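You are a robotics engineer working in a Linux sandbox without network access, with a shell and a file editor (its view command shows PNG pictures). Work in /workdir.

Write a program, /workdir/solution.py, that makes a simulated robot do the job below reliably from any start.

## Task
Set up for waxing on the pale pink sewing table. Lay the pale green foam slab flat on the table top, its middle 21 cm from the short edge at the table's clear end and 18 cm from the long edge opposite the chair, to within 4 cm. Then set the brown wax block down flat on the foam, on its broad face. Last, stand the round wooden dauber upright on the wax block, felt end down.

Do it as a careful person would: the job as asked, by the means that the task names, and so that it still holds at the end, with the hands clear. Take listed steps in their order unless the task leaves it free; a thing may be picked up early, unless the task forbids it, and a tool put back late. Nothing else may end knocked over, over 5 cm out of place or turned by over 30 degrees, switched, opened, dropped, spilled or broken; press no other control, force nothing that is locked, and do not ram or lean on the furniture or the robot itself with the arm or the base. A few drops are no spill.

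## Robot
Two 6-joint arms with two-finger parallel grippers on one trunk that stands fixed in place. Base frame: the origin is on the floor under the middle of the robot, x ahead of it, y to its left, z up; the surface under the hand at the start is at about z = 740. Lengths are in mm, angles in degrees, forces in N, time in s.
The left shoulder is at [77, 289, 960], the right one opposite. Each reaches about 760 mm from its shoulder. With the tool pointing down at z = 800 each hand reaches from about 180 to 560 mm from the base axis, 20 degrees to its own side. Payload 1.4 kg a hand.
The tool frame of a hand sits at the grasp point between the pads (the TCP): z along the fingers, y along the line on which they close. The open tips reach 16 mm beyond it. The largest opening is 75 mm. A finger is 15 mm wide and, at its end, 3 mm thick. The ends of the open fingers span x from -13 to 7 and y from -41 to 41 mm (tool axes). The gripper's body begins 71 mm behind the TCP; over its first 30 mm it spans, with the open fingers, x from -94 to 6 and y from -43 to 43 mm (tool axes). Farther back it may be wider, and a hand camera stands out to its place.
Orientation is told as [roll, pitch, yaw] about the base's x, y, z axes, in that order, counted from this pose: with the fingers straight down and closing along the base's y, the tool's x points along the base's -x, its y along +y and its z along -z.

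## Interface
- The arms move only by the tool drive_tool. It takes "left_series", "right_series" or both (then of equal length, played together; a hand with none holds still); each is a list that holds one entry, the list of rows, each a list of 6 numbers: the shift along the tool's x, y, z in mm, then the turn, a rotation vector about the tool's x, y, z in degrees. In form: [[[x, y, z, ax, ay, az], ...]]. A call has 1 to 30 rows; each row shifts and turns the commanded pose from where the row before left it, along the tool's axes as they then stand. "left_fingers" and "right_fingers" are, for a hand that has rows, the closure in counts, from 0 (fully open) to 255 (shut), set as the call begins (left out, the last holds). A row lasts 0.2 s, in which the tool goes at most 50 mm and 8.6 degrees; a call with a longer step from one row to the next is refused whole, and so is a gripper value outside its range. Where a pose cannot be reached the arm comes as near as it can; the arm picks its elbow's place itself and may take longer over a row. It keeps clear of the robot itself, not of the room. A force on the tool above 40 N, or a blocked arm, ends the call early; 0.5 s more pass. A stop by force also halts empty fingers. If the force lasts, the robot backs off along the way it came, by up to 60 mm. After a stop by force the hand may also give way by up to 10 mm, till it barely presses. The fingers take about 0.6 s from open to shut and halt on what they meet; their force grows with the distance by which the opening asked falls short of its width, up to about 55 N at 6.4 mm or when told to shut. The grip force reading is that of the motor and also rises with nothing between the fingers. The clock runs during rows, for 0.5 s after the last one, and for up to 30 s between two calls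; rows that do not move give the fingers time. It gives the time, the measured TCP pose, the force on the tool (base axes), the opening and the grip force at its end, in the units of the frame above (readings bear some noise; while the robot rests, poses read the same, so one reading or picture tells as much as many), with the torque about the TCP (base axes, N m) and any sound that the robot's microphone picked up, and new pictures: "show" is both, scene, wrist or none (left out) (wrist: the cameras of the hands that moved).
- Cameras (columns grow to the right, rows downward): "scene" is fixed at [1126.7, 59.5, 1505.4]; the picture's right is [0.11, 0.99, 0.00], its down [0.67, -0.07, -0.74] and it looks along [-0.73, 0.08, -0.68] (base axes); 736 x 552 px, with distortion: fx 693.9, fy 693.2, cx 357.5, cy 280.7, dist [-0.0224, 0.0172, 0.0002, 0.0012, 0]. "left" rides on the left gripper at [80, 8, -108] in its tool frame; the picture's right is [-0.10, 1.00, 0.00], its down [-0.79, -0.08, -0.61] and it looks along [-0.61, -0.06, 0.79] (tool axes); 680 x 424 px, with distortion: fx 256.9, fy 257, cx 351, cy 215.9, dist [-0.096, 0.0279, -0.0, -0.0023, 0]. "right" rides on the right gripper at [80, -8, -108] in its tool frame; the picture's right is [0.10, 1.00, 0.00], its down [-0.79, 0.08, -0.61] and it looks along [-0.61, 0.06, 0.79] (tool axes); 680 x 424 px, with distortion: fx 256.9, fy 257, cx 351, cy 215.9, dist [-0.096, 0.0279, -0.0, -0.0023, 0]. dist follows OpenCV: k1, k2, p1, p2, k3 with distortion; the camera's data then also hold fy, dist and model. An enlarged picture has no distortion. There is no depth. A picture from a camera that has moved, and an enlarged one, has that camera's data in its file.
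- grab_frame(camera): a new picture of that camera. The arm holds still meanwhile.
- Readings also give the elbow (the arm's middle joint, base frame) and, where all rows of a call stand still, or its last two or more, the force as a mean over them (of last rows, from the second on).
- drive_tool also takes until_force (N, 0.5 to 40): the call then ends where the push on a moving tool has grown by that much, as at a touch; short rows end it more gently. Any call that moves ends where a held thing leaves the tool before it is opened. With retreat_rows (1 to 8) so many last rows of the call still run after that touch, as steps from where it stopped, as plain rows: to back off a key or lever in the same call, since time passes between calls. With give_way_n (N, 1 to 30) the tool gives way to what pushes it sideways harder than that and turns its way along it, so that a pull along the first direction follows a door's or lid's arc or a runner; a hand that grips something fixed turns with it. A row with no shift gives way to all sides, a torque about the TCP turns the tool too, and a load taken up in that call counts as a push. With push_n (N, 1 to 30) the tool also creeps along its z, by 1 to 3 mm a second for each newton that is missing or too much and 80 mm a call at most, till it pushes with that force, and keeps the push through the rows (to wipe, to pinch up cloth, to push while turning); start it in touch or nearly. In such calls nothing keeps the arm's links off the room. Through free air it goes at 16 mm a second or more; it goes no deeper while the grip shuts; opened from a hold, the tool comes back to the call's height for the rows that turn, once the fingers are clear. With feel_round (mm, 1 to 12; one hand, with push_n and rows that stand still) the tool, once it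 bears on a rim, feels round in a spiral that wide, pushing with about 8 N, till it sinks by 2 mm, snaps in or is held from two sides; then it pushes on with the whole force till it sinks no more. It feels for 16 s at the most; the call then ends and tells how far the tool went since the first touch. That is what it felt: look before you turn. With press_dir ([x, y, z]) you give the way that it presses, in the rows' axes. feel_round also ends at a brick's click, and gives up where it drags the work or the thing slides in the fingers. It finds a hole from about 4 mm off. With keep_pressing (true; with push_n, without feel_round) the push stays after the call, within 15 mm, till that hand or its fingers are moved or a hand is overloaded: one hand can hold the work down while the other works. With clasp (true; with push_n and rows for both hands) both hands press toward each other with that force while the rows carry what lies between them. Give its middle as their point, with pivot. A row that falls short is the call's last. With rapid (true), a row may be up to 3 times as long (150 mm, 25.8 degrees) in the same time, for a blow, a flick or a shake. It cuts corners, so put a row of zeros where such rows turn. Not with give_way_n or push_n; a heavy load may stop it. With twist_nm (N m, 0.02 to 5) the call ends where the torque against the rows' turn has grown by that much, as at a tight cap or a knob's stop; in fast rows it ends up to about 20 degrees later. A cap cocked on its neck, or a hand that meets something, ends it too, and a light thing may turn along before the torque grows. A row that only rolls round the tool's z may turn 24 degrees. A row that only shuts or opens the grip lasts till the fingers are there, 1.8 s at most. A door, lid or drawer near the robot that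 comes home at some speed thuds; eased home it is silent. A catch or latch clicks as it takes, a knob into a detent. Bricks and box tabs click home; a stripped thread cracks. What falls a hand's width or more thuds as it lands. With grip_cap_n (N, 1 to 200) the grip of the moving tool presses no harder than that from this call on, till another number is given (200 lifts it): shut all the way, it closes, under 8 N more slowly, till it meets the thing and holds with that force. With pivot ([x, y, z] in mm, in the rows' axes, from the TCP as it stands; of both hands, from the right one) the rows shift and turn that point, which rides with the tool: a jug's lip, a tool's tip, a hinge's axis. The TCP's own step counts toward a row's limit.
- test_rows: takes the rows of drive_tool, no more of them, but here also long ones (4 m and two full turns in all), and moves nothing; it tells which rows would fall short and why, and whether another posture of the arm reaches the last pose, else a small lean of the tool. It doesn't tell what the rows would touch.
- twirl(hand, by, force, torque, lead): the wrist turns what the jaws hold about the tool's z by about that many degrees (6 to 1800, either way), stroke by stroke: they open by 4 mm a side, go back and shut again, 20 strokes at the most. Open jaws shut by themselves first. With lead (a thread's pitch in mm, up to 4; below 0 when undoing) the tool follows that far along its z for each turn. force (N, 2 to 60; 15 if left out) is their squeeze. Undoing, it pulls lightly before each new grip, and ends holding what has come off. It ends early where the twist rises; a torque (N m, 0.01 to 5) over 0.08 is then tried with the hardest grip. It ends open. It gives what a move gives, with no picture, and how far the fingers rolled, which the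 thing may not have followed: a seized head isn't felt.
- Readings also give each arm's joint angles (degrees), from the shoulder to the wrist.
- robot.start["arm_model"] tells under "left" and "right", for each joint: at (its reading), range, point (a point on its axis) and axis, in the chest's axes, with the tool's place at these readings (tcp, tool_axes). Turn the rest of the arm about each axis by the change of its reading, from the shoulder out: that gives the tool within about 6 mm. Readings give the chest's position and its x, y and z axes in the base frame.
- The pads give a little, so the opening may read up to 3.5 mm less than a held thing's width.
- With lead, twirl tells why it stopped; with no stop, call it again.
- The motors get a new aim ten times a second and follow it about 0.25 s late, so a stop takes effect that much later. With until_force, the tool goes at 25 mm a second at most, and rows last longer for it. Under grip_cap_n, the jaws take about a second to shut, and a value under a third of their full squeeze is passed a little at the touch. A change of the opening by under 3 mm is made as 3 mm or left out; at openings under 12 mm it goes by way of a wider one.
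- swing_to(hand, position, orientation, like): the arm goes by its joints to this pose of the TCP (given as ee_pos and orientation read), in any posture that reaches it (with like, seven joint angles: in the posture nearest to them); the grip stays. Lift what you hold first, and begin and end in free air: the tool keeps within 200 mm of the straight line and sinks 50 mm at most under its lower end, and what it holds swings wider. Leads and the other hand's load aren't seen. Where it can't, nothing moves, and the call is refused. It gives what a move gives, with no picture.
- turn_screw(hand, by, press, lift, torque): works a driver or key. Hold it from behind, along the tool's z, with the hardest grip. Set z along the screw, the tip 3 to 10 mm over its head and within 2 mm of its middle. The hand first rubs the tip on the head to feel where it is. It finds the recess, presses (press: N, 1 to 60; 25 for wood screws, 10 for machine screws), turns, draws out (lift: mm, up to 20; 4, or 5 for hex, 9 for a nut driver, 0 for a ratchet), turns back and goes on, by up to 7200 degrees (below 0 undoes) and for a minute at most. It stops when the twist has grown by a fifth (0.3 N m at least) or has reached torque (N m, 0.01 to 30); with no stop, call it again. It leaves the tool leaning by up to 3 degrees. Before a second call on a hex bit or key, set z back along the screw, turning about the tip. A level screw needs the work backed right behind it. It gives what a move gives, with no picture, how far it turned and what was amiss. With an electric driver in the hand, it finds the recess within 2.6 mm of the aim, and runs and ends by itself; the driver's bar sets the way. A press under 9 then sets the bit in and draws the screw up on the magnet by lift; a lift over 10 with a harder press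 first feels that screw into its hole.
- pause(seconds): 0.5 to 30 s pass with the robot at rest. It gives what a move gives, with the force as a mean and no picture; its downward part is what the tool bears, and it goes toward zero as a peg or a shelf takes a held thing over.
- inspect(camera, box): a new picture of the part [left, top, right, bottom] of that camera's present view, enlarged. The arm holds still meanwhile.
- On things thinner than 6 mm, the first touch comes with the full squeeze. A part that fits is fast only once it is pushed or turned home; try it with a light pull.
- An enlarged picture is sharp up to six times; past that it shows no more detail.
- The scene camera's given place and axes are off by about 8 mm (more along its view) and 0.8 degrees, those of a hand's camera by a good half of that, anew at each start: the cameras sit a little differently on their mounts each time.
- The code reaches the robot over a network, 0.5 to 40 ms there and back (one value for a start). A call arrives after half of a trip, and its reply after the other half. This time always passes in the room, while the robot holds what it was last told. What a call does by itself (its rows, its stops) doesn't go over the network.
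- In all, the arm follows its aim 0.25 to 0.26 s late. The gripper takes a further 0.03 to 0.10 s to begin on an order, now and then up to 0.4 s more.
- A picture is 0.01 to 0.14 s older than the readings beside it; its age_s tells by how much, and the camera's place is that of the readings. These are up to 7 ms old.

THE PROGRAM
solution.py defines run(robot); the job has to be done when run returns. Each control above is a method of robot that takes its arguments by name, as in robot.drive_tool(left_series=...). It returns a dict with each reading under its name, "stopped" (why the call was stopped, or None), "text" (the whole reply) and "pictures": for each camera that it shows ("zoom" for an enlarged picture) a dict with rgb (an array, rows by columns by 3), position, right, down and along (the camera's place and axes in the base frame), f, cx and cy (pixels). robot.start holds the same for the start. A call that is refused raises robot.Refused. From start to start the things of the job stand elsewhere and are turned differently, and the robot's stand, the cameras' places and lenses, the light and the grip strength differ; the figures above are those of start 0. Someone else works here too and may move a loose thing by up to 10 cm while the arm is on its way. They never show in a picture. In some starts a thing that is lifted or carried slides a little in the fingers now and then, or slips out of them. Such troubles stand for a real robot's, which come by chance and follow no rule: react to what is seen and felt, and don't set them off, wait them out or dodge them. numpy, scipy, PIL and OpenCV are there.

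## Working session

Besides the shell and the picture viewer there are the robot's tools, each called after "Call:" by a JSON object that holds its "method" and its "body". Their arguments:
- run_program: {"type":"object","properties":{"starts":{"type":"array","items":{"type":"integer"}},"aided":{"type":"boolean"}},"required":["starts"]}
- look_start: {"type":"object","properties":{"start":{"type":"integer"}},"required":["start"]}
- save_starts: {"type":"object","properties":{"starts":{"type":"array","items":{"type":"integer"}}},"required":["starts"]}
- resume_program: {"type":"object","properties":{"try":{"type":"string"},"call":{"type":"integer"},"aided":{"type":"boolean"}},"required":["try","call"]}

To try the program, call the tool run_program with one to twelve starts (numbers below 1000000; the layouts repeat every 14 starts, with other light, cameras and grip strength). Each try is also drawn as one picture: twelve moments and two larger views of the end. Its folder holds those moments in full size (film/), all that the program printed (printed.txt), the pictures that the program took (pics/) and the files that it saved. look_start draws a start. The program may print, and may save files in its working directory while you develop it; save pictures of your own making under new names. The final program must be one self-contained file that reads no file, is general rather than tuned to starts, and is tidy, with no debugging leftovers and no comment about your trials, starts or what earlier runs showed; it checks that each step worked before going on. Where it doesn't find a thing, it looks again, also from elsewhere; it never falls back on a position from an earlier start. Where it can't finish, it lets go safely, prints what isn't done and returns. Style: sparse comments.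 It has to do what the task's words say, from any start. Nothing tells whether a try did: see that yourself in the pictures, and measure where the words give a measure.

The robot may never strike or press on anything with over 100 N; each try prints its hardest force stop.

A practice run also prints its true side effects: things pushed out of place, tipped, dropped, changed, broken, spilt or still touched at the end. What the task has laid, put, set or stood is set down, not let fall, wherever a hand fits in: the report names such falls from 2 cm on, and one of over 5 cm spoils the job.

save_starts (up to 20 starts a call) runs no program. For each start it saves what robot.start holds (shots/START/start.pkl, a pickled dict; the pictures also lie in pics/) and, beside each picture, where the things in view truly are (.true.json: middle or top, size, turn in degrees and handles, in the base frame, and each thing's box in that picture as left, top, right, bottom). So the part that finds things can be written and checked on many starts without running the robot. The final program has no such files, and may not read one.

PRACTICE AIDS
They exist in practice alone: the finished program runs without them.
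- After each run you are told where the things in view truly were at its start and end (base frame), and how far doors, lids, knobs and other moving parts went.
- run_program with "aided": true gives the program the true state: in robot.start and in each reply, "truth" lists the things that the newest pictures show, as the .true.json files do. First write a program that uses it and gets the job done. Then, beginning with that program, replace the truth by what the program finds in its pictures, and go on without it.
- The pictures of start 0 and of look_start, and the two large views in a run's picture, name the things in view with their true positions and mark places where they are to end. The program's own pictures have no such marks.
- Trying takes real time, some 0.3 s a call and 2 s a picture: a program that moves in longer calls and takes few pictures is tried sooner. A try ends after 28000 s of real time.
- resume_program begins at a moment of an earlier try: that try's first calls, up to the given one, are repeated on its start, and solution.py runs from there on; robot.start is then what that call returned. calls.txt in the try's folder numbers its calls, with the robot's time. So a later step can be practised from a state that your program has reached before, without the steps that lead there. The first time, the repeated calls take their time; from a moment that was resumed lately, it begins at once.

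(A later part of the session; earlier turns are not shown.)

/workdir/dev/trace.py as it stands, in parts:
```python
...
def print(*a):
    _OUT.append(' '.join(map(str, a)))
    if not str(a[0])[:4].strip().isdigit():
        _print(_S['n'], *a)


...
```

Call:
{"method": "run_program", "body": {"starts": [2000,2001,2002,2003,2004,2005,2006,2007,2008,2009,2010,2011]}}

```text
start 2000: the program ran to its end; ended at 160 s after 86 calls; force stops 0; side effects: none; picture: runs/029_start2000/film.png
truly, at the start (base frame, mm): foam block middle [638.0, -8.0, 751.0]; second sewing table top top [488.0, 262.0, 740.0], turned -135.0 degrees; leather wax block middle [452.0, -64.0, 751.0], turned -123.0 degrees; felt dauber middle [430.0, -171.0, 773.0], turned 12.0 degrees
truly, at the end (base frame, mm): foam block middle [381.0, 76.0, 751.0]; second sewing table top top [488.0, 262.0, 740.0], turned -135.0 degrees; leather wax block middle [382.0, 76.0, 772.0], turned -123.0 degrees; felt dauber middle [380.0, 79.0, 816.0], turned -4.0 degrees
Done.

start 2001: the program ran to its end; ended at 159 s after 89 calls; force stops 0; side effects: none; picture: runs/029_start2001/film.png
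truly, at the start (base frame, mm): foam block middle [673.0, 28.0, 751.0]; second sewing table top top [523.0, 297.0, 740.0], turned -135.0 degrees; leather wax block middle [443.0, -132.0, 751.0], turned 60.0 degrees; felt dauber middle [589.0, -194.0, 773.0], turned 122.0 degrees
truly, at the end (base frame, mm): foam block middle [426.0, 114.0, 751.0]; second sewing table top top [523.0, 297.0, 740.0], turned -135.0 degrees; leather wax block middle [426.0, 114.0, 772.0], turned 60.0 degrees; felt dauber middle [426.0, 116.0, 816.0], turned 123.0 degrees
Done.

start 2002: the program ran to its end; ended at 163 s after 91 calls; force stops 0; side effects: none; picture: runs/029_start2002/film.png
truly, at the start (base frame, mm): foam block middle [673.0, -43.0, 751.0]; second sewing table top top [523.0, 226.0, 740.0], turned -135.0 degrees; leather wax block middle [313.0, -39.0, 751.0], turned -144.0 degrees; felt dauber middle [545.0, -159.0, 773.0], turned 63.0 degrees
truly, at the end (base frame, mm): foam block middle [416.0, 36.0, 751.0]; second sewing table top top [523.0, 226.0, 740.0], turned -135.0 degrees; leather wax block middle [418.0, 36.0, 772.0], turned -145.0 degrees; felt dauber middle [417.0, 36.0, 816.0], turned 61.0 degrees
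Done.

start 2003: the program ran to its end; ended at 164 s after 91 calls; force stops 0; side effects: none; picture: runs/029_start2003/film.png
truly, at the start (base frame, mm): foam block middle [673.0, 28.0, 751.0]; second sewing table top top [523.0, 297.0, 740.0], turned -135.0 degrees; leather wax block middle [495.0, -92.0, 751.0], turned 37.0 degrees; felt dauber middle [559.0, -208.0, 773.0], turned -84.0 degrees
truly, at the end (base frame, mm): foam block middle [416.0, 112.0, 751.0]; second sewing table top top [523.0, 297.0, 740.0], turned -135.0 degrees; leather wax block middle [416.0, 113.0, 772.0], turned 38.0 degrees; felt dauber middle [416.0, 113.0, 816.0], turned -86.0 degrees
Done.

start 2004: the program ran to its end; ended at 169 s after 94 calls; force stops 0; side effects: none; picture: runs/029_start2004/film.png
truly, at the start (base frame, mm): foam block middle [673.0, -43.0, 751.0]; second sewing table top top [523.0, 226.0, 740.0], turned -135.0 degrees; leather wax block middle [463.0, -194.0, 751.0], turned 91.0 degrees; felt dauber middle [598.0, -264.0, 773.0], turned -159.0 degrees
truly, at the end (base frame, mm): foam block middle [417.0, 41.0, 751.0]; second sewing table top top [523.0, 226.0, 740.0], turned -135.0 degrees; leather wax block middle [417.0, 39.0, 772.0], turned 91.0 degrees; felt dauber middle [417.0, 42.0, 816.0], turned -158.0 degrees
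Setback: the dauber has been moved
Done.

start 2005: the program ran to its end; ended at 156 s after 88 calls; force stops 0; side effects: none; picture: runs/029_start2005/film.png
truly, at the start (base frame, mm): foam block middle [673.0, -43.0, 751.0]; second sewing table top top [523.0, 226.0, 740.0], turned -135.0 degrees; leather wax block middle [454.0, -201.0, 751.0], turned -110.0 degrees; felt dauber middle [576.0, -264.0, 773.0], turned -134.0 degrees
truly, at the end (base frame, mm): foam block middle [413.0, 43.0, 751.0]; second sewing table top top [523.0, 226.0, 740.0], turned -135.0 degrees; leather wax block middle [412.0, 43.0, 772.0], turned -109.0 degrees; felt dauber middle [412.0, 43.0, 816.0], turned -132.0 degrees
Done.

start 2006: the program ran to its end; ended at 162 s after 89 calls; force stops 0; side effects: none; picture: runs/029_start2006/film.png
truly, at the start (base frame, mm): foam block middle [638.0, 63.0, 751.0]; second sewing table top top [488.0, 332.0, 740.0], turned -135.0 degrees; leather wax block middle [414.0, -6.0, 751.0], turned -98.0 degrees; felt dauber middle [545.0, -90.0, 773.0], turned 149.0 degrees
truly, at the end (base frame, mm): foam block middle [382.0, 145.0, 751.0]; second sewing table top top [488.0, 332.0, 740.0], turned -135.0 degrees; leather wax block middle [382.0, 145.0, 772.0], turned -98.0 degrees; felt dauber middle [381.0, 144.0, 816.0], turned 149.0 degrees
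Done.

start 2007: the program ran to its end; ended at 192 s after 118 calls; force stops 0; side effects: none; picture: runs/029_start2007/film.png
truly, at the start (base frame, mm): foam block middle [673.0, 28.0, 751.0]; second sewing table top top [523.0, 297.0, 740.0], turned -135.0 degrees; leather wax block middle [496.0, 81.0, 751.0], turned -7.0 degrees; felt dauber middle [590.0, -155.0, 773.0], turned -83.0 degrees
truly, at the end (base frame, mm): foam block middle [420.0, 111.0, 751.0]; second sewing table top top [523.0, 297.0, 740.0], turned -135.0 degrees; leather wax block middle [421.0, 111.0, 772.0], turned -4.0 degrees; felt dauber middle [420.0, 109.0, 816.0], turned -83.0 degrees
Setback: the wax block has been moved
Done.

start 2008: the program ran to its end; ended at 158 s after 88 calls; force stops 0; side effects: none; picture: runs/029_start2008/film.png
truly, at the start (base frame, mm): foam block middle [673.0, 28.0, 751.0]; second sewing table top top [523.0, 297.0, 740.0], turned -135.0 degrees; leather wax block middle [479.0, -114.0, 751.0], turned 134.0 degrees; felt dauber middle [637.0, -156.0, 773.0], turned 75.0 degrees
truly, at the end (base frame, mm): foam block middle [416.0, 108.0, 751.0]; second sewing table top top [523.0, 297.0, 740.0], turned -135.0 degrees; leather wax block middle [414.0, 107.0, 772.0], turned 118.0 degrees; felt dauber middle [414.0, 108.0, 816.0], turned 72.0 degrees
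Done.

start 2009: the program ran to its end; ended at 175 s after 95 calls; force stops 0; side effects: none; picture: runs/029_start2009/film.png
truly, at the start (base frame, mm): foam block middle [638.0, -8.0, 751.0]; second sewing table top top [488.0, 262.0, 740.0], turned -135.0 degrees; leather wax block middle [404.0, -165.0, 751.0], turned -58.0 degrees; felt dauber middle [591.0, -168.0, 773.0], turned 54.0 degrees
truly, at the end (base frame, mm): foam block middle [379.0, 74.0, 751.0]; second sewing table top top [488.0, 262.0, 740.0], turned -135.0 degrees; leather wax block middle [378.0, 73.0, 772.0], turned -25.0 degrees; felt dauber middle [376.0, 75.0, 816.0], turned 54.0 degrees
Setback: the wax block has been moved
Done.

start 2010: the program ran to its end; ended at 194 s after 113 calls; force stops 0; side effects: none; picture: runs/029_start2010/film.png
truly, at the start (base frame, mm): foam block middle [638.0, 63.0, 751.0]; second sewing table top top [488.0, 332.0, 740.0], turned -135.0 degrees; leather wax block middle [462.0, -32.0, 751.0], turned 133.0 degrees; felt dauber middle [583.0, -171.0, 773.0], turned 148.0 degrees
truly, at the end (base frame, mm): foam block middle [380.0, 147.0, 751.0]; second sewing table top top [488.0, 332.0, 740.0], turned -135.0 degrees; leather wax block middle [379.0, 143.0, 772.0], turned 130.0 degrees; felt dauber middle [378.0, 143.0, 816.0], turned 148.0 degrees
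Setback: stopped in row 6 (left hand): the held thing left the tool; the commanded pose is now the measured one
Setback: the wax block has been moved
Done.

start 2011: the program ran to its end; ended at 169 s after 95 calls; force stops 0; side effects: none; picture: runs/029_start2011/film.png
truly, at the start (base frame, mm): foam block middle [638.0, -8.0, 751.0]; second sewing table top top [488.0, 262.0, 740.0], turned -135.0 degrees; leather wax block middle [431.0, -145.0, 751.0], turned -7.0 degrees; felt dauber middle [564.0, -201.0, 773.0], turned 107.0 degrees
truly, at the end (base frame, mm): foam block middle [385.0, 75.0, 751.0]; second sewing table top top [488.0, 262.0, 740.0], turned -135.0 degrees; leather wax block middle [386.0, 76.0, 772.0], turned -7.0 degrees; felt dauber middle [385.0, 76.0, 816.0], turned 108.0 degrees
Done.
```

View /workdir/runs/029_start2010/film.png

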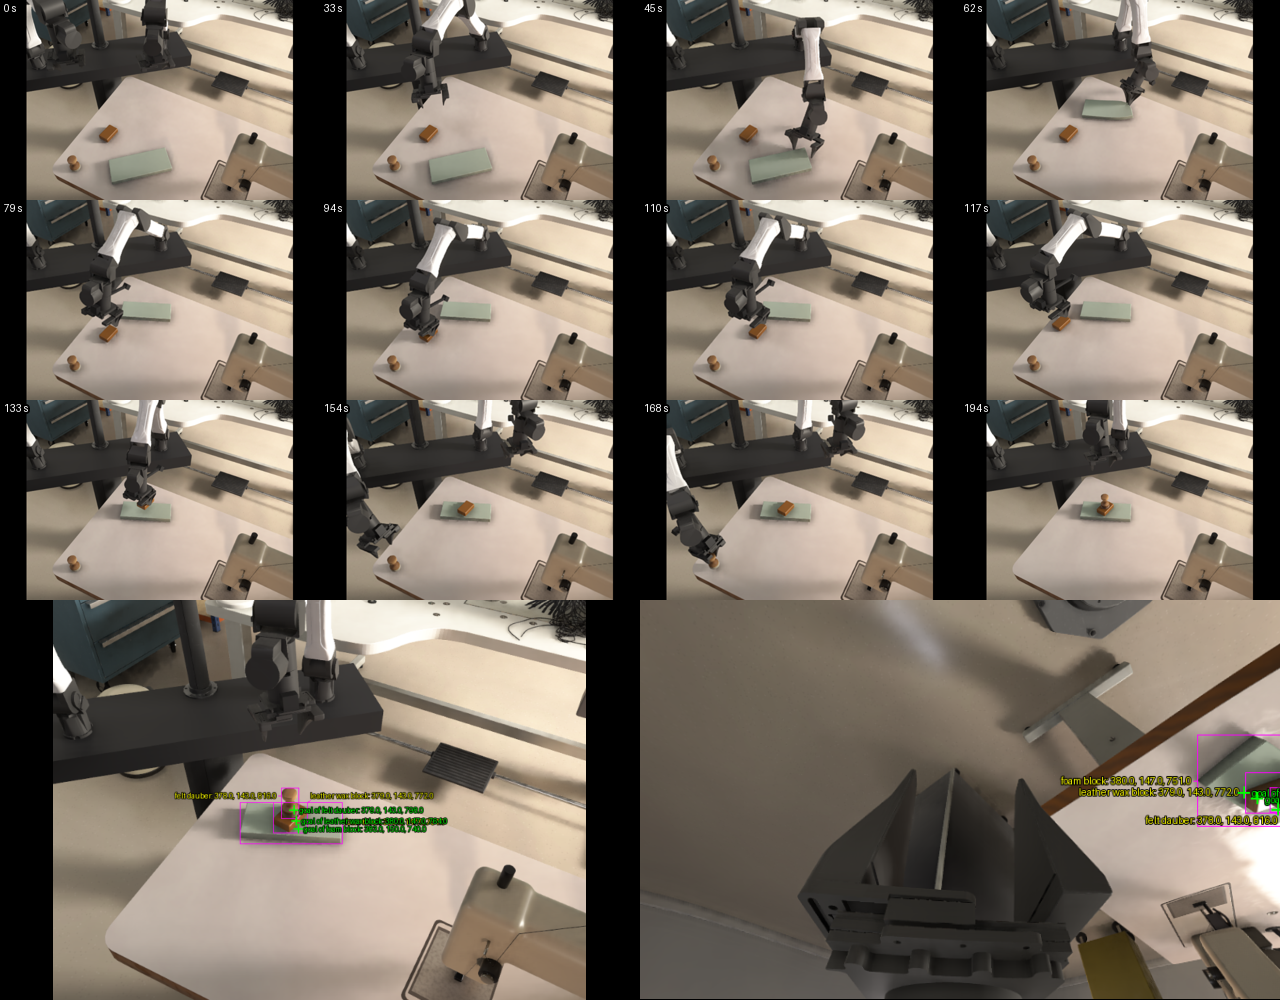

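View /workdir/runs/029_start2007/film.png

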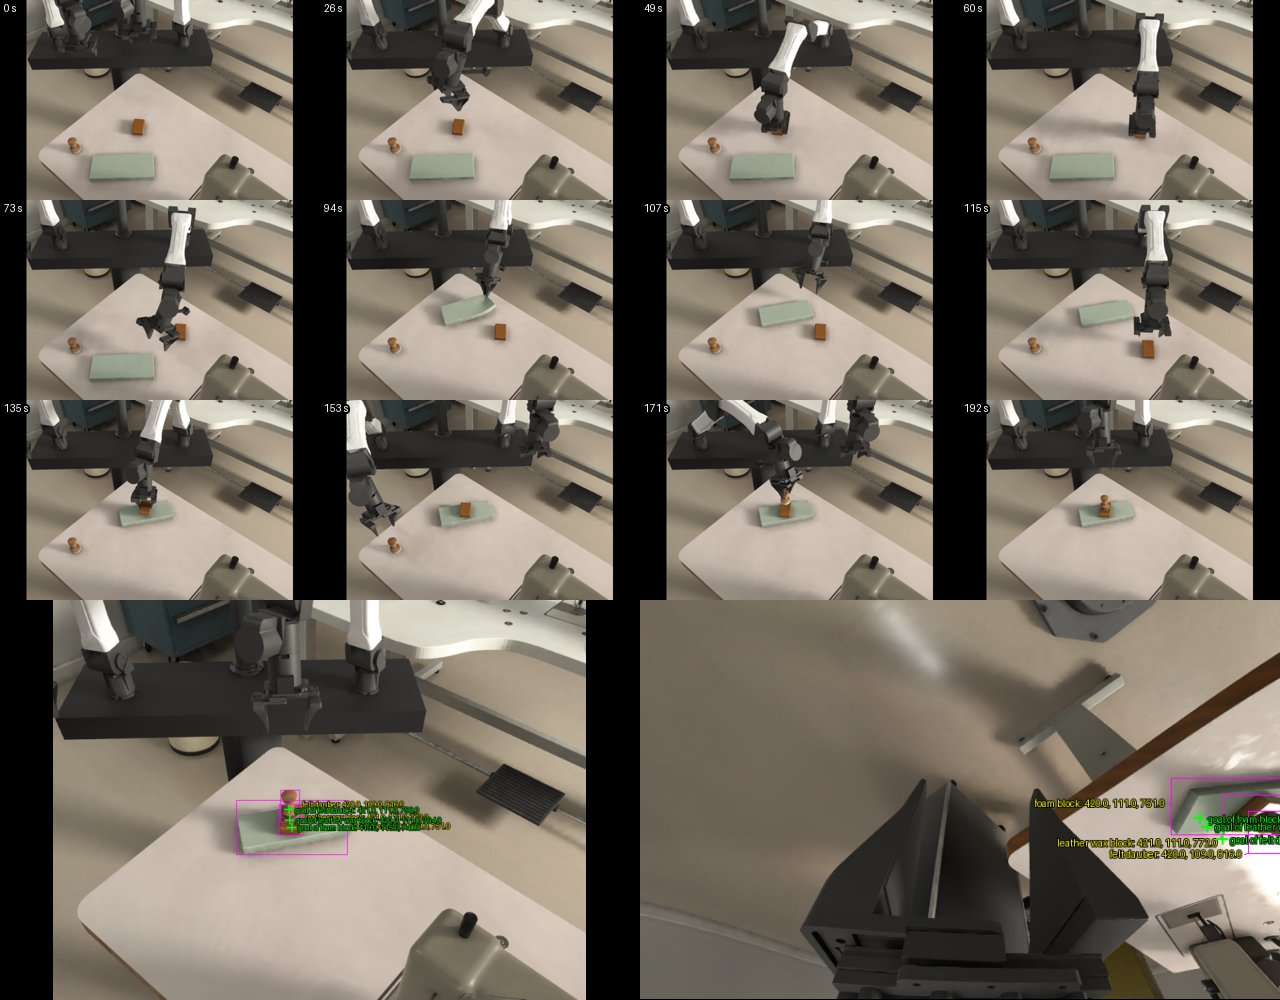

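```bash
cd /workdir && python3 - <<'E'
import numpy as np
d={2000:((488,262),(381,76),(382,76),(380,79)),2001:((523,297),(426,114),(426,114),(426,116)),
2002:((523,226),(416,36),(418,36),(417,36)),2003:((523,297),(416,112),(416,113),(416,113)),
2004:((523,226),(417,41),(417,39),(417,42)),2005:((523,226),(413,43),(412,43),(412,43)),
2006:((488,332),(382,145),(382,145),(381,144)),2007:((523,297),(420,111),(421,111),(420,109)),
2008:((523,297),(416,108),(414,107),(414,108)),2009:((488,262),(379,74),(378,73),(376,75)),
2010:((488,332),(380,147),(379,143),(378,143)),2011:((488,262),(385,75),(386,76),(385,76))}
for s,(t,f,w,k) in d.items():
    t,f,w,k=map(np.array,(t,f,w,k)); n=np.linalg.norm
    print(s,"foam miss %.1f  wax off %.1f  dauber off %.1f"%(n(f-t-(-104,-182)),n(w-f),n(k-w)))
E
ls runs/029_start2010; cat runs/029_start2010/printed.txt; cut -c1-170 runs/029_start2010/calls.txt | sed -n 18,75p; grep -l -i "thud" runs/029_*/*.txt
```

```text
2000 foam miss 5.0  wax off 1.0  dauber off 3.6
2001 foam miss 7.1  wax off 0.0  dauber off 2.0
2002 foam miss 8.5  wax off 2.0  dauber off 1.0
2003 foam miss 4.2  wax off 1.0  dauber off 0.0
2004 foam miss 3.6  wax off 2.0  dauber off 3.0
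2005 foam miss 6.1  wax off 1.0  dauber off 0.0
2006 foam miss 5.4  wax off 0.0  dauber off 1.4
2007 foam miss 4.1  wax off 1.0  dauber off 2.2
2008 foam miss 7.6  wax off 2.2  dauber off 1.0
2009 foam miss 7.8  wax off 1.4  dauber off 2.8
2010 foam miss 5.0  wax off 4.1  dauber off 1.0
2011 foam miss 5.1  wax off 1.4  dauber off 1.0
calls.txt
film
film.png
pics
printed.txt
solution.py
Setback: stopped in row 6 (left hand): the held thing left the tool; the commanded pose is now the measured one
Setback: the wax block has been moved
Done.
18 43.0 s drive_tool
19 43.0 s grab_frame
20 45.4 s drive_tool
21 50.3 s drive_tool
22 52.6 s drive_tool
23 52.7 s grab_frame
24 59.4 s drive_tool
25 59.5 s grab_frame
26 59.6 s grab_frame
27 62.1 s drive_tool
28 62.1 s grab_frame
29 62.3 s grab_frame
30 65.0 s drive_tool
31 67.1 s drive_tool
32 70.2 s drive_tool
33 70.3 s grab_frame
34 70.5 s grab_frame
35 74.9 s drive_tool
36 78.8 s drive_tool
37 78.9 s grab_frame
38 79.0 s grab_frame
39 81.7 s drive_tool
40 81.8 s grab_frame
41 81.9 s grab_frame
42 84.8 s drive_tool
43 86.6 s drive_tool
44 88.3 s drive_tool
45 88.3 s grab_frame
46 90.7 s drive_tool
47 93.8 s drive_tool
48 96.2 s drive_tool
49 96.2 s grab_frame
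50 98.3 s drive_tool
51 100.4 s drive_tool
52 103.6 s drive_tool
53 103.6 s grab_frame
54 103.8 s grab_frame
55 106.8 s drive_tool
56 106.9 s grab_frame
57 110.2 s drive_tool
58 110.2 s grab_frame
59 110.4 s grab_frame
60 113.4 s drive_tool
61 113.4 s grab_frame
62 113.8 s grab_frame
63 114.1 s grab_frame
64 117.1 s drive_tool
65 117.1 s grab_frame
66 117.3 s grab_frame
67 120.0 s drive_tool
68 120.0 s grab_frame
69 120.2 s grab_frame
70 123.1 s drive_tool
71 123.1 s grab_frame
72 126.4 s drive_tool
73 128.7 s drive_tool
74 128.7 s grab_frame
75 133.2 s drive_tool
```

Call:
{"method": "run_program", "body": {"starts": [31012,31013,31014,31015,31016,31017,31018,31019,31020,31021,31022,31023]}}

```text
start 31012: the program ran to its end; ended at 167 s after 91 calls; force stops 0; side effects: none; picture: runs/030_start31012/film.png
truly, at the start (base frame, mm): foam block middle [673.0, -43.0, 751.0]; second sewing table top top [523.0, 226.0, 740.0], turned -135.0 degrees; leather wax block middle [463.0, -194.0, 751.0], turned 91.0 degrees; felt dauber middle [598.0, -264.0, 773.0], turned -159.0 degrees
truly, at the end (base frame, mm): foam block middle [418.0, 36.0, 751.0]; second sewing table top top [523.0, 226.0, 740.0], turned -135.0 degrees; leather wax block middle [418.0, 34.0, 772.0], turned 91.0 degrees; felt dauber middle [418.0, 34.0, 816.0], turned -158.0 degrees
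Done.

start 31013: the program ran to its end; ended at 158 s after 90 calls; force stops 0; side effects: none; picture: runs/030_start31013/film.png
truly, at the start (base frame, mm): foam block middle [673.0, -43.0, 751.0]; second sewing table top top [523.0, 226.0, 740.0], turned -135.0 degrees; leather wax block middle [454.0, -201.0, 751.0], turned -110.0 degrees; felt dauber middle [576.0, -264.0, 773.0], turned -134.0 degrees
truly, at the end (base frame, mm): foam block middle [411.0, 38.0, 751.0]; second sewing table top top [523.0, 226.0, 740.0], turned -135.0 degrees; leather wax block middle [411.0, 36.0, 772.0], turned -110.0 degrees; felt dauber middle [410.0, 37.0, 816.0], turned -134.0 degrees
Done.

start 31014: the program ran to its end; ended at 158 s after 86 calls; force stops 0; side effects: none; picture: runs/030_start31014/film.png
truly, at the start (base frame, mm): foam block middle [638.0, 63.0, 751.0]; second sewing table top top [488.0, 332.0, 740.0], turned -135.0 degrees; leather wax block middle [414.0, -6.0, 751.0], turned -98.0 degrees; felt dauber middle [545.0, -90.0, 773.0], turned 149.0 degrees
truly, at the end (base frame, mm): foam block middle [382.0, 148.0, 751.0]; second sewing table top top [488.0, 332.0, 740.0], turned -135.0 degrees; leather wax block middle [382.0, 147.0, 772.0], turned -97.0 degrees; felt dauber middle [382.0, 147.0, 816.0], turned 150.0 degrees
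Done.

start 31015: the program ran to its end; ended at 191 s after 118 calls; force stops 0; side effects: none; picture: runs/030_start31015/film.png
truly, at the start (base frame, mm): foam block middle [673.0, 28.0, 751.0]; second sewing table top top [523.0, 297.0, 740.0], turned -135.0 degrees; leather wax block middle [496.0, 81.0, 751.0], turned -7.0 degrees; felt dauber middle [590.0, -155.0, 773.0], turned -83.0 degrees
truly, at the end (base frame, mm): foam block middle [421.0, 111.0, 751.0]; second sewing table top top [523.0, 297.0, 740.0], turned -135.0 degrees; leather wax block middle [422.0, 110.0, 772.0], turned -8.0 degrees; felt dauber middle [423.0, 111.0, 816.0], turned -84.0 degrees
Setback: the wax block has been moved
Done.

start 31016: the program ran to its end; ended at 231 s after 137 calls; force stops 0; side effects: none; picture: runs/030_start31016/film.png
truly, at the start (base frame, mm): foam block middle [673.0, 28.0, 751.0]; second sewing table top top [523.0, 297.0, 740.0], turned -135.0 degrees; leather wax block middle [479.0, -114.0, 751.0], turned 134.0 degrees; felt dauber middle [637.0, -156.0, 773.0], turned 75.0 degrees
truly, at the end (base frame, mm): foam block middle [416.0, 111.0, 751.0]; second sewing table top top [523.0, 297.0, 740.0], turned -135.0 degrees; leather wax block middle [417.0, 111.0, 772.0], turned 134.0 degrees; felt dauber middle [418.0, 112.0, 816.0], turned 81.0 degrees
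Setback: stopped in row 10 (right hand): the held thing left the tool; the commanded pose is now the measured one
Setback: there is no room for the dauber
Setback: there is no room for the dauber
Setback: there is no room for the dauber
Done.

start 31017: the program ran to its end; ended at 151 s after 85 calls; force stops 0; side effects: none; picture: runs/030_start31017/film.png
truly, at the start (base frame, mm): foam block middle [638.0, -8.0, 751.0]; second sewing table top top [488.0, 262.0, 740.0], turned -135.0 degrees; leather wax block middle [404.0, -165.0, 751.0], turned -58.0 degrees; felt dauber middle [591.0, -168.0, 773.0], turned 54.0 degrees
truly, at the end (base frame, mm): foam block middle [380.0, 74.0, 751.0]; second sewing table top top [488.0, 262.0, 740.0], turned -135.0 degrees; leather wax block middle [381.0, 74.0, 772.0], turned -59.0 degrees; felt dauber middle [380.0, 73.0, 816.0], turned 54.0 degrees
Done.

start 31018: the program ran to its end; ended at 152 s after 86 calls; force stops 0; side effects: none; picture: runs/030_start31018/film.png
truly, at the start (base frame, mm): foam block middle [638.0, 63.0, 751.0]; second sewing table top top [488.0, 332.0, 740.0], turned -135.0 degrees; leather wax block middle [462.0, -32.0, 751.0], turned 133.0 degrees; felt dauber middle [583.0, -171.0, 773.0], turned 148.0 degrees
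truly, at the end (base frame, mm): foam block middle [382.0, 147.0, 751.0]; second sewing table top top [488.0, 332.0, 740.0], turned -135.0 degrees; leather wax block middle [381.0, 146.0, 772.0], turned 135.0 degrees; felt dauber middle [380.0, 147.0, 816.0], turned 148.0 degrees
Done.

start 31019: the program ran to its end; ended at 186 s after 108 calls; force stops 0; side effects: none; picture: runs/030_start31019/film.png
truly, at the start (base frame, mm): foam block middle [638.0, -8.0, 751.0]; second sewing table top top [488.0, 262.0, 740.0], turned -135.0 degrees; leather wax block middle [431.0, -145.0, 751.0], turned -7.0 degrees; felt dauber middle [564.0, -201.0, 773.0], turned 107.0 degrees
truly, at the end (base frame, mm): foam block middle [381.0, 74.0, 751.0]; second sewing table top top [488.0, 262.0, 740.0], turned -135.0 degrees; leather wax block middle [383.0, 75.0, 772.0], turned -7.0 degrees; felt dauber middle [383.0, 76.0, 816.0], turned 108.0 degrees
Setback: stopped in row 9 (right hand): the held thing left the tool; the commanded pose is now the measured one
Setback: the dauber has been moved
Done.

start 31020: the program ran to its end; ended at 167 s after 93 calls; force stops 0; side effects: none; picture: runs/030_start31020/film.png
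truly, at the start (base frame, mm): foam block middle [673.0, 28.0, 751.0]; second sewing table top top [523.0, 297.0, 740.0], turned -135.0 degrees; leather wax block middle [414.0, -31.0, 751.0], turned 100.0 degrees; felt dauber middle [525.0, -200.0, 773.0], turned -77.0 degrees
truly, at the end (base frame, mm): foam block middle [421.0, 108.0, 751.0]; second sewing table top top [523.0, 297.0, 740.0], turned -135.0 degrees; leather wax block middle [421.0, 107.0, 772.0], turned 98.0 degrees; felt dauber middle [421.0, 112.0, 816.0], turned -62.0 degrees
Done.

start 31021: the program ran to its end; ended at 182 s after 106 calls; force stops 0; side effects: none; picture: runs/030_start31021/film.png
truly, at the start (base frame, mm): foam block middle [638.0, -8.0, 751.0]; second sewing table top top [488.0, 262.0, 740.0], turned -135.0 degrees; leather wax block middle [482.0, -82.0, 751.0], turned 59.0 degrees; felt dauber middle [520.0, -242.0, 773.0], turned -67.0 degrees
truly, at the end (base frame, mm): foam block middle [380.0, 76.0, 751.0]; second sewing table top top [488.0, 262.0, 740.0], turned -135.0 degrees; leather wax block middle [380.0, 75.0, 772.0], turned 59.0 degrees; felt dauber middle [378.0, 74.0, 816.0], turned -60.0 degrees
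Setback: stopped in row 7 (right hand): the held thing left the tool; the commanded pose is now the measured one
Done.

start 31022: the program ran to its end; ended at 168 s after 92 calls; force stops 0; side effects: none; picture: runs/030_start31022/film.png
truly, at the start (base frame, mm): foam block middle [638.0, -8.0, 751.0]; second sewing table top top [488.0, 262.0, 740.0], turned -135.0 degrees; leather wax block middle [452.0, -64.0, 751.0], turned -123.0 degrees; felt dauber middle [430.0, -171.0, 773.0], turned 12.0 degrees
truly, at the end (base frame, mm): foam block middle [382.0, 79.0, 751.0]; second sewing table top top [488.0, 262.0, 740.0], turned -135.0 degrees; leather wax block middle [381.0, 79.0, 772.0], turned -124.0 degrees; felt dauber middle [379.0, 80.0, 816.0], turned 9.0 degrees
Done.

start 31023: the program ran to its end; ended at 157 s after 92 calls; force stops 0; side effects: none; picture: runs/030_start31023/film.png
truly, at the start (base frame, mm): foam block middle [673.0, 28.0, 751.0]; second sewing table top top [523.0, 297.0, 740.0], turned -135.0 degrees; leather wax block middle [443.0, -132.0, 751.0], turned 60.0 degrees; felt dauber middle [589.0, -194.0, 773.0], turned 122.0 degrees
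truly, at the end (base frame, mm): foam block middle [419.0, 108.0, 751.0]; second sewing table top top [523.0, 297.0, 740.0], turned -135.0 degrees; leather wax block middle [417.0, 109.0, 772.0], turned 60.0 degrees; felt dauber middle [418.0, 111.0, 816.0], turned 117.0 degrees
Setback: the dauber has been moved
Done.
```

View /workdir/runs/030_start31016/film.png

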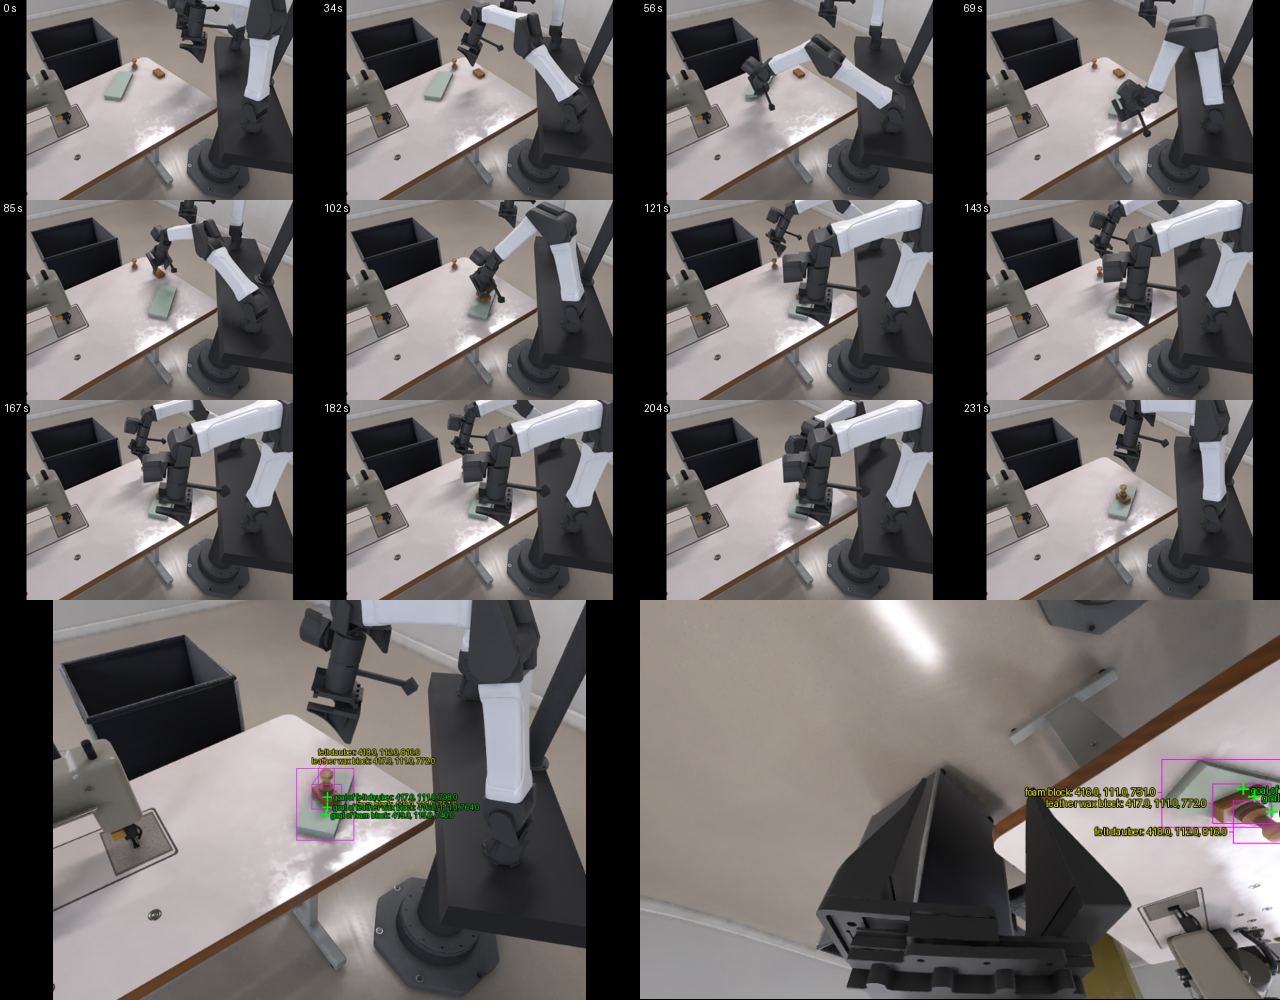

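View /workdir/runs/030_start31019/film.png

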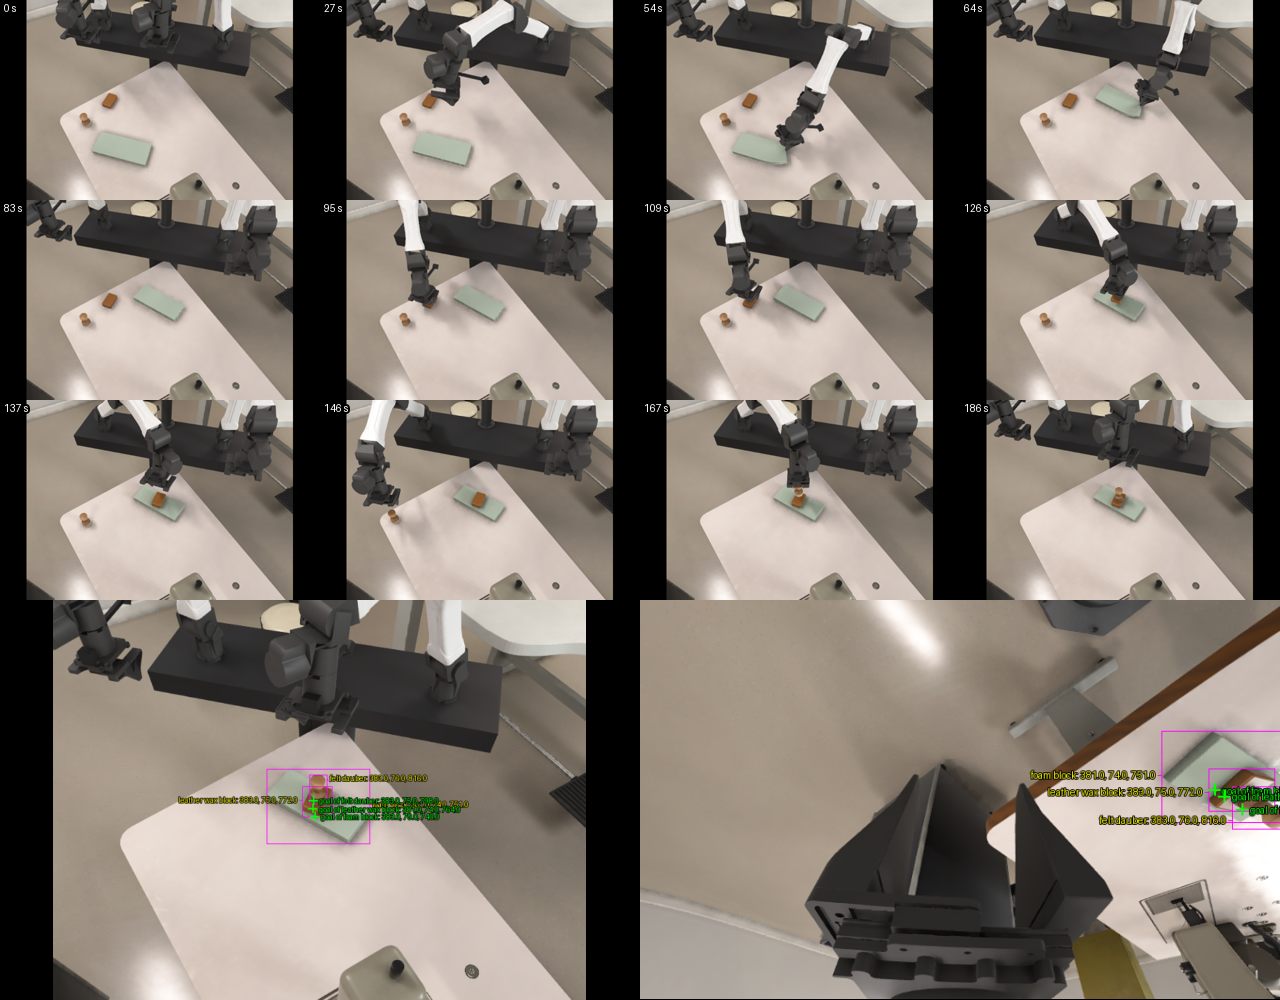

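View /workdir/runs/030_start31021/film.png

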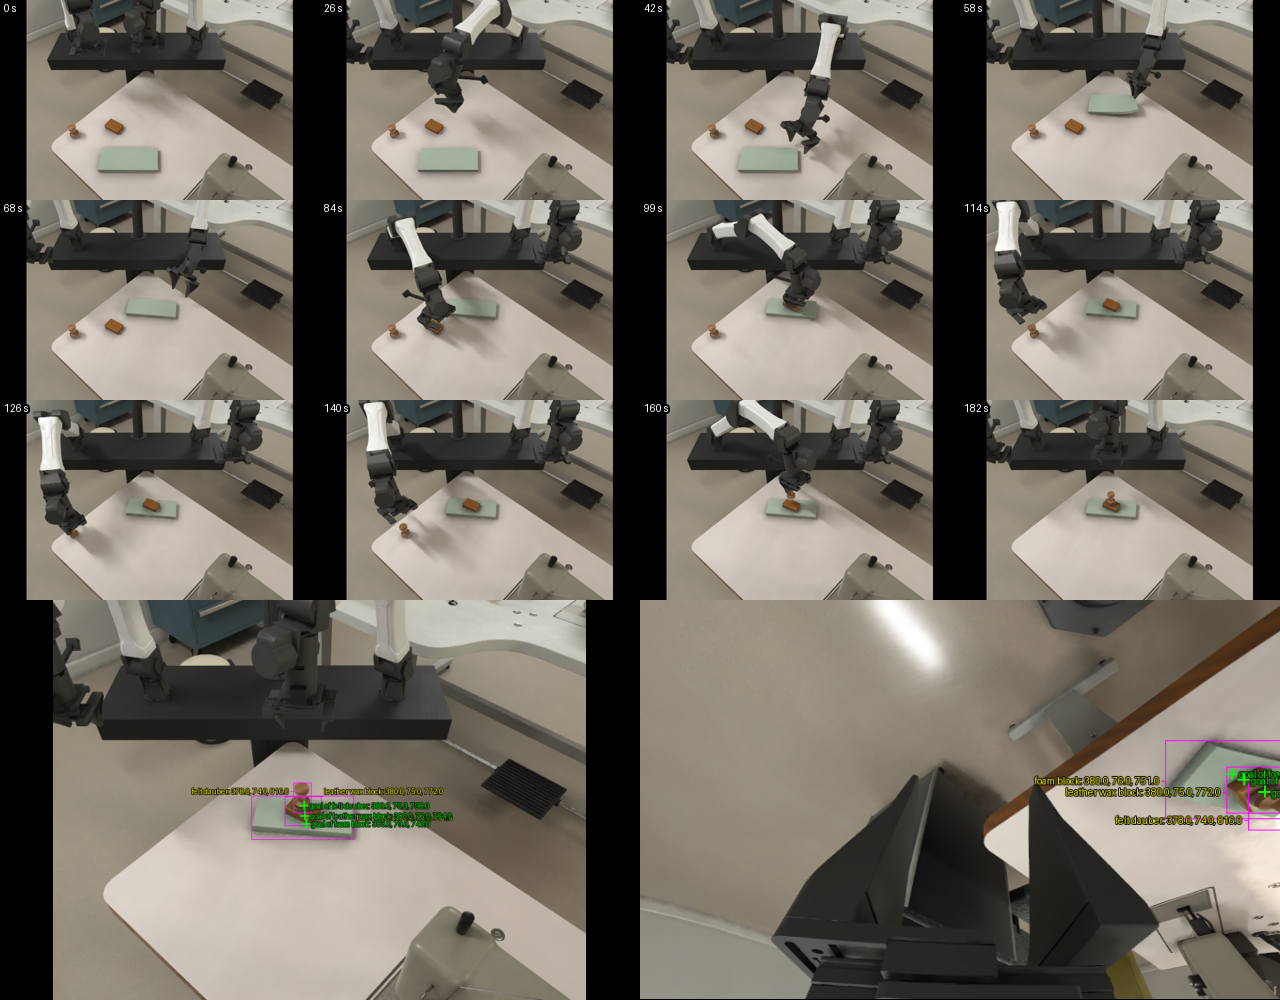

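```bash
cd /workdir && python3 - <<'E'
import numpy as np
d={31012:((523,226),(418,36),(418,34),(418,34)),31013:((523,226),(411,38),(411,36),(410,37)),
31014:((488,332),(382,148),(382,147),(382,147)),31015:((523,297),(421,111),(422,110),(423,111)),
31016:((523,297),(416,111),(417,111),(418,112)),31017:((488,262),(380,74),(381,74),(380,73)),
31018:((488,332),(382,147),(381,146),(380,147)),31019:((488,262),(381,74),(383,75),(383,76)),
31020:((523,297),(421,108),(421,107),(421,112)),31021:((488,262),(380,76),(380,75),(378,74)),
31022:((488,262),(382,79),(381,79),(379,80)),31023:((523,297),(419,108),(417,109),(418,111))}
for s,(t,f,w,k) in d.items():
    t,f,w,k=map(np.array,(t,f,w,k)); n=np.linalg.norm
    print(s,"foam miss %.1f  wax off %.1f  dauber off %.1f"%(n(f-t-(-104,-182)),n(w-f),n(k-w)))
E
md5sum solution.py runs/029_start2000/solution.py runs/030_start31023/solution.py; grep -c "has been moved" runs/029_*/printed.txt runs/030_*/printed.txt | grep -v ":0"; grep -c "left the tool\|slipped" runs/029_*/printed.txt runs/030_*/printed.txt | grep -v ":0"; ls runs/030_start31016/film
```

```text
31012 foam miss 8.1  wax off 2.0  dauber off 0.0
31013 foam miss 10.0  wax off 2.0  dauber off 1.4
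31014 foam miss 2.8  wax off 1.0  dauber off 0.0
31015 foam miss 4.5  wax off 1.4  dauber off 1.4
31016 foam miss 5.0  wax off 1.0  dauber off 1.4
31017 foam miss 7.2  wax off 1.0  dauber off 1.4
31018 foam miss 3.6  wax off 1.4  dauber off 1.4
31019 foam miss 6.7  wax off 2.2  dauber off 1.0
31020 foam miss 7.3  wax off 1.0  dauber off 5.0
31021 foam miss 5.7  wax off 1.0  dauber off 2.2
31022 foam miss 2.2  wax off 1.0  dauber off 2.2
31023 foam miss 7.0  wax off 2.2  dauber off 2.2
adb160c654d41ce9c842a1a005ea73a4  solution.py
adb160c654d41ce9c842a1a005ea73a4  runs/029_start2000/solution.py
adb160c654d41ce9c842a1a005ea73a4  runs/030_start31023/solution.py
runs/029_start2004/printed.txt:1
runs/029_start2007/printed.txt:1
runs/029_start2009/printed.txt:1
runs/029_start2010/printed.txt:1
runs/030_start31015/printed.txt:1
runs/030_start31019/printed.txt:1
runs/030_start31023/printed.txt:1
runs/029_start2010/printed.txt:1
runs/030_start31016/printed.txt:1
runs/030_start31019/printed.txt:1
runs/030_start31021/printed.txt:1
00_0s.png
01_34s.png
02_56s.png
03_69s.png
04_85s.png
05_102s.png
06_121s.png
07_143s.png
08_167s.png
09_182s.png
10_204s.png
11_231s.png
```

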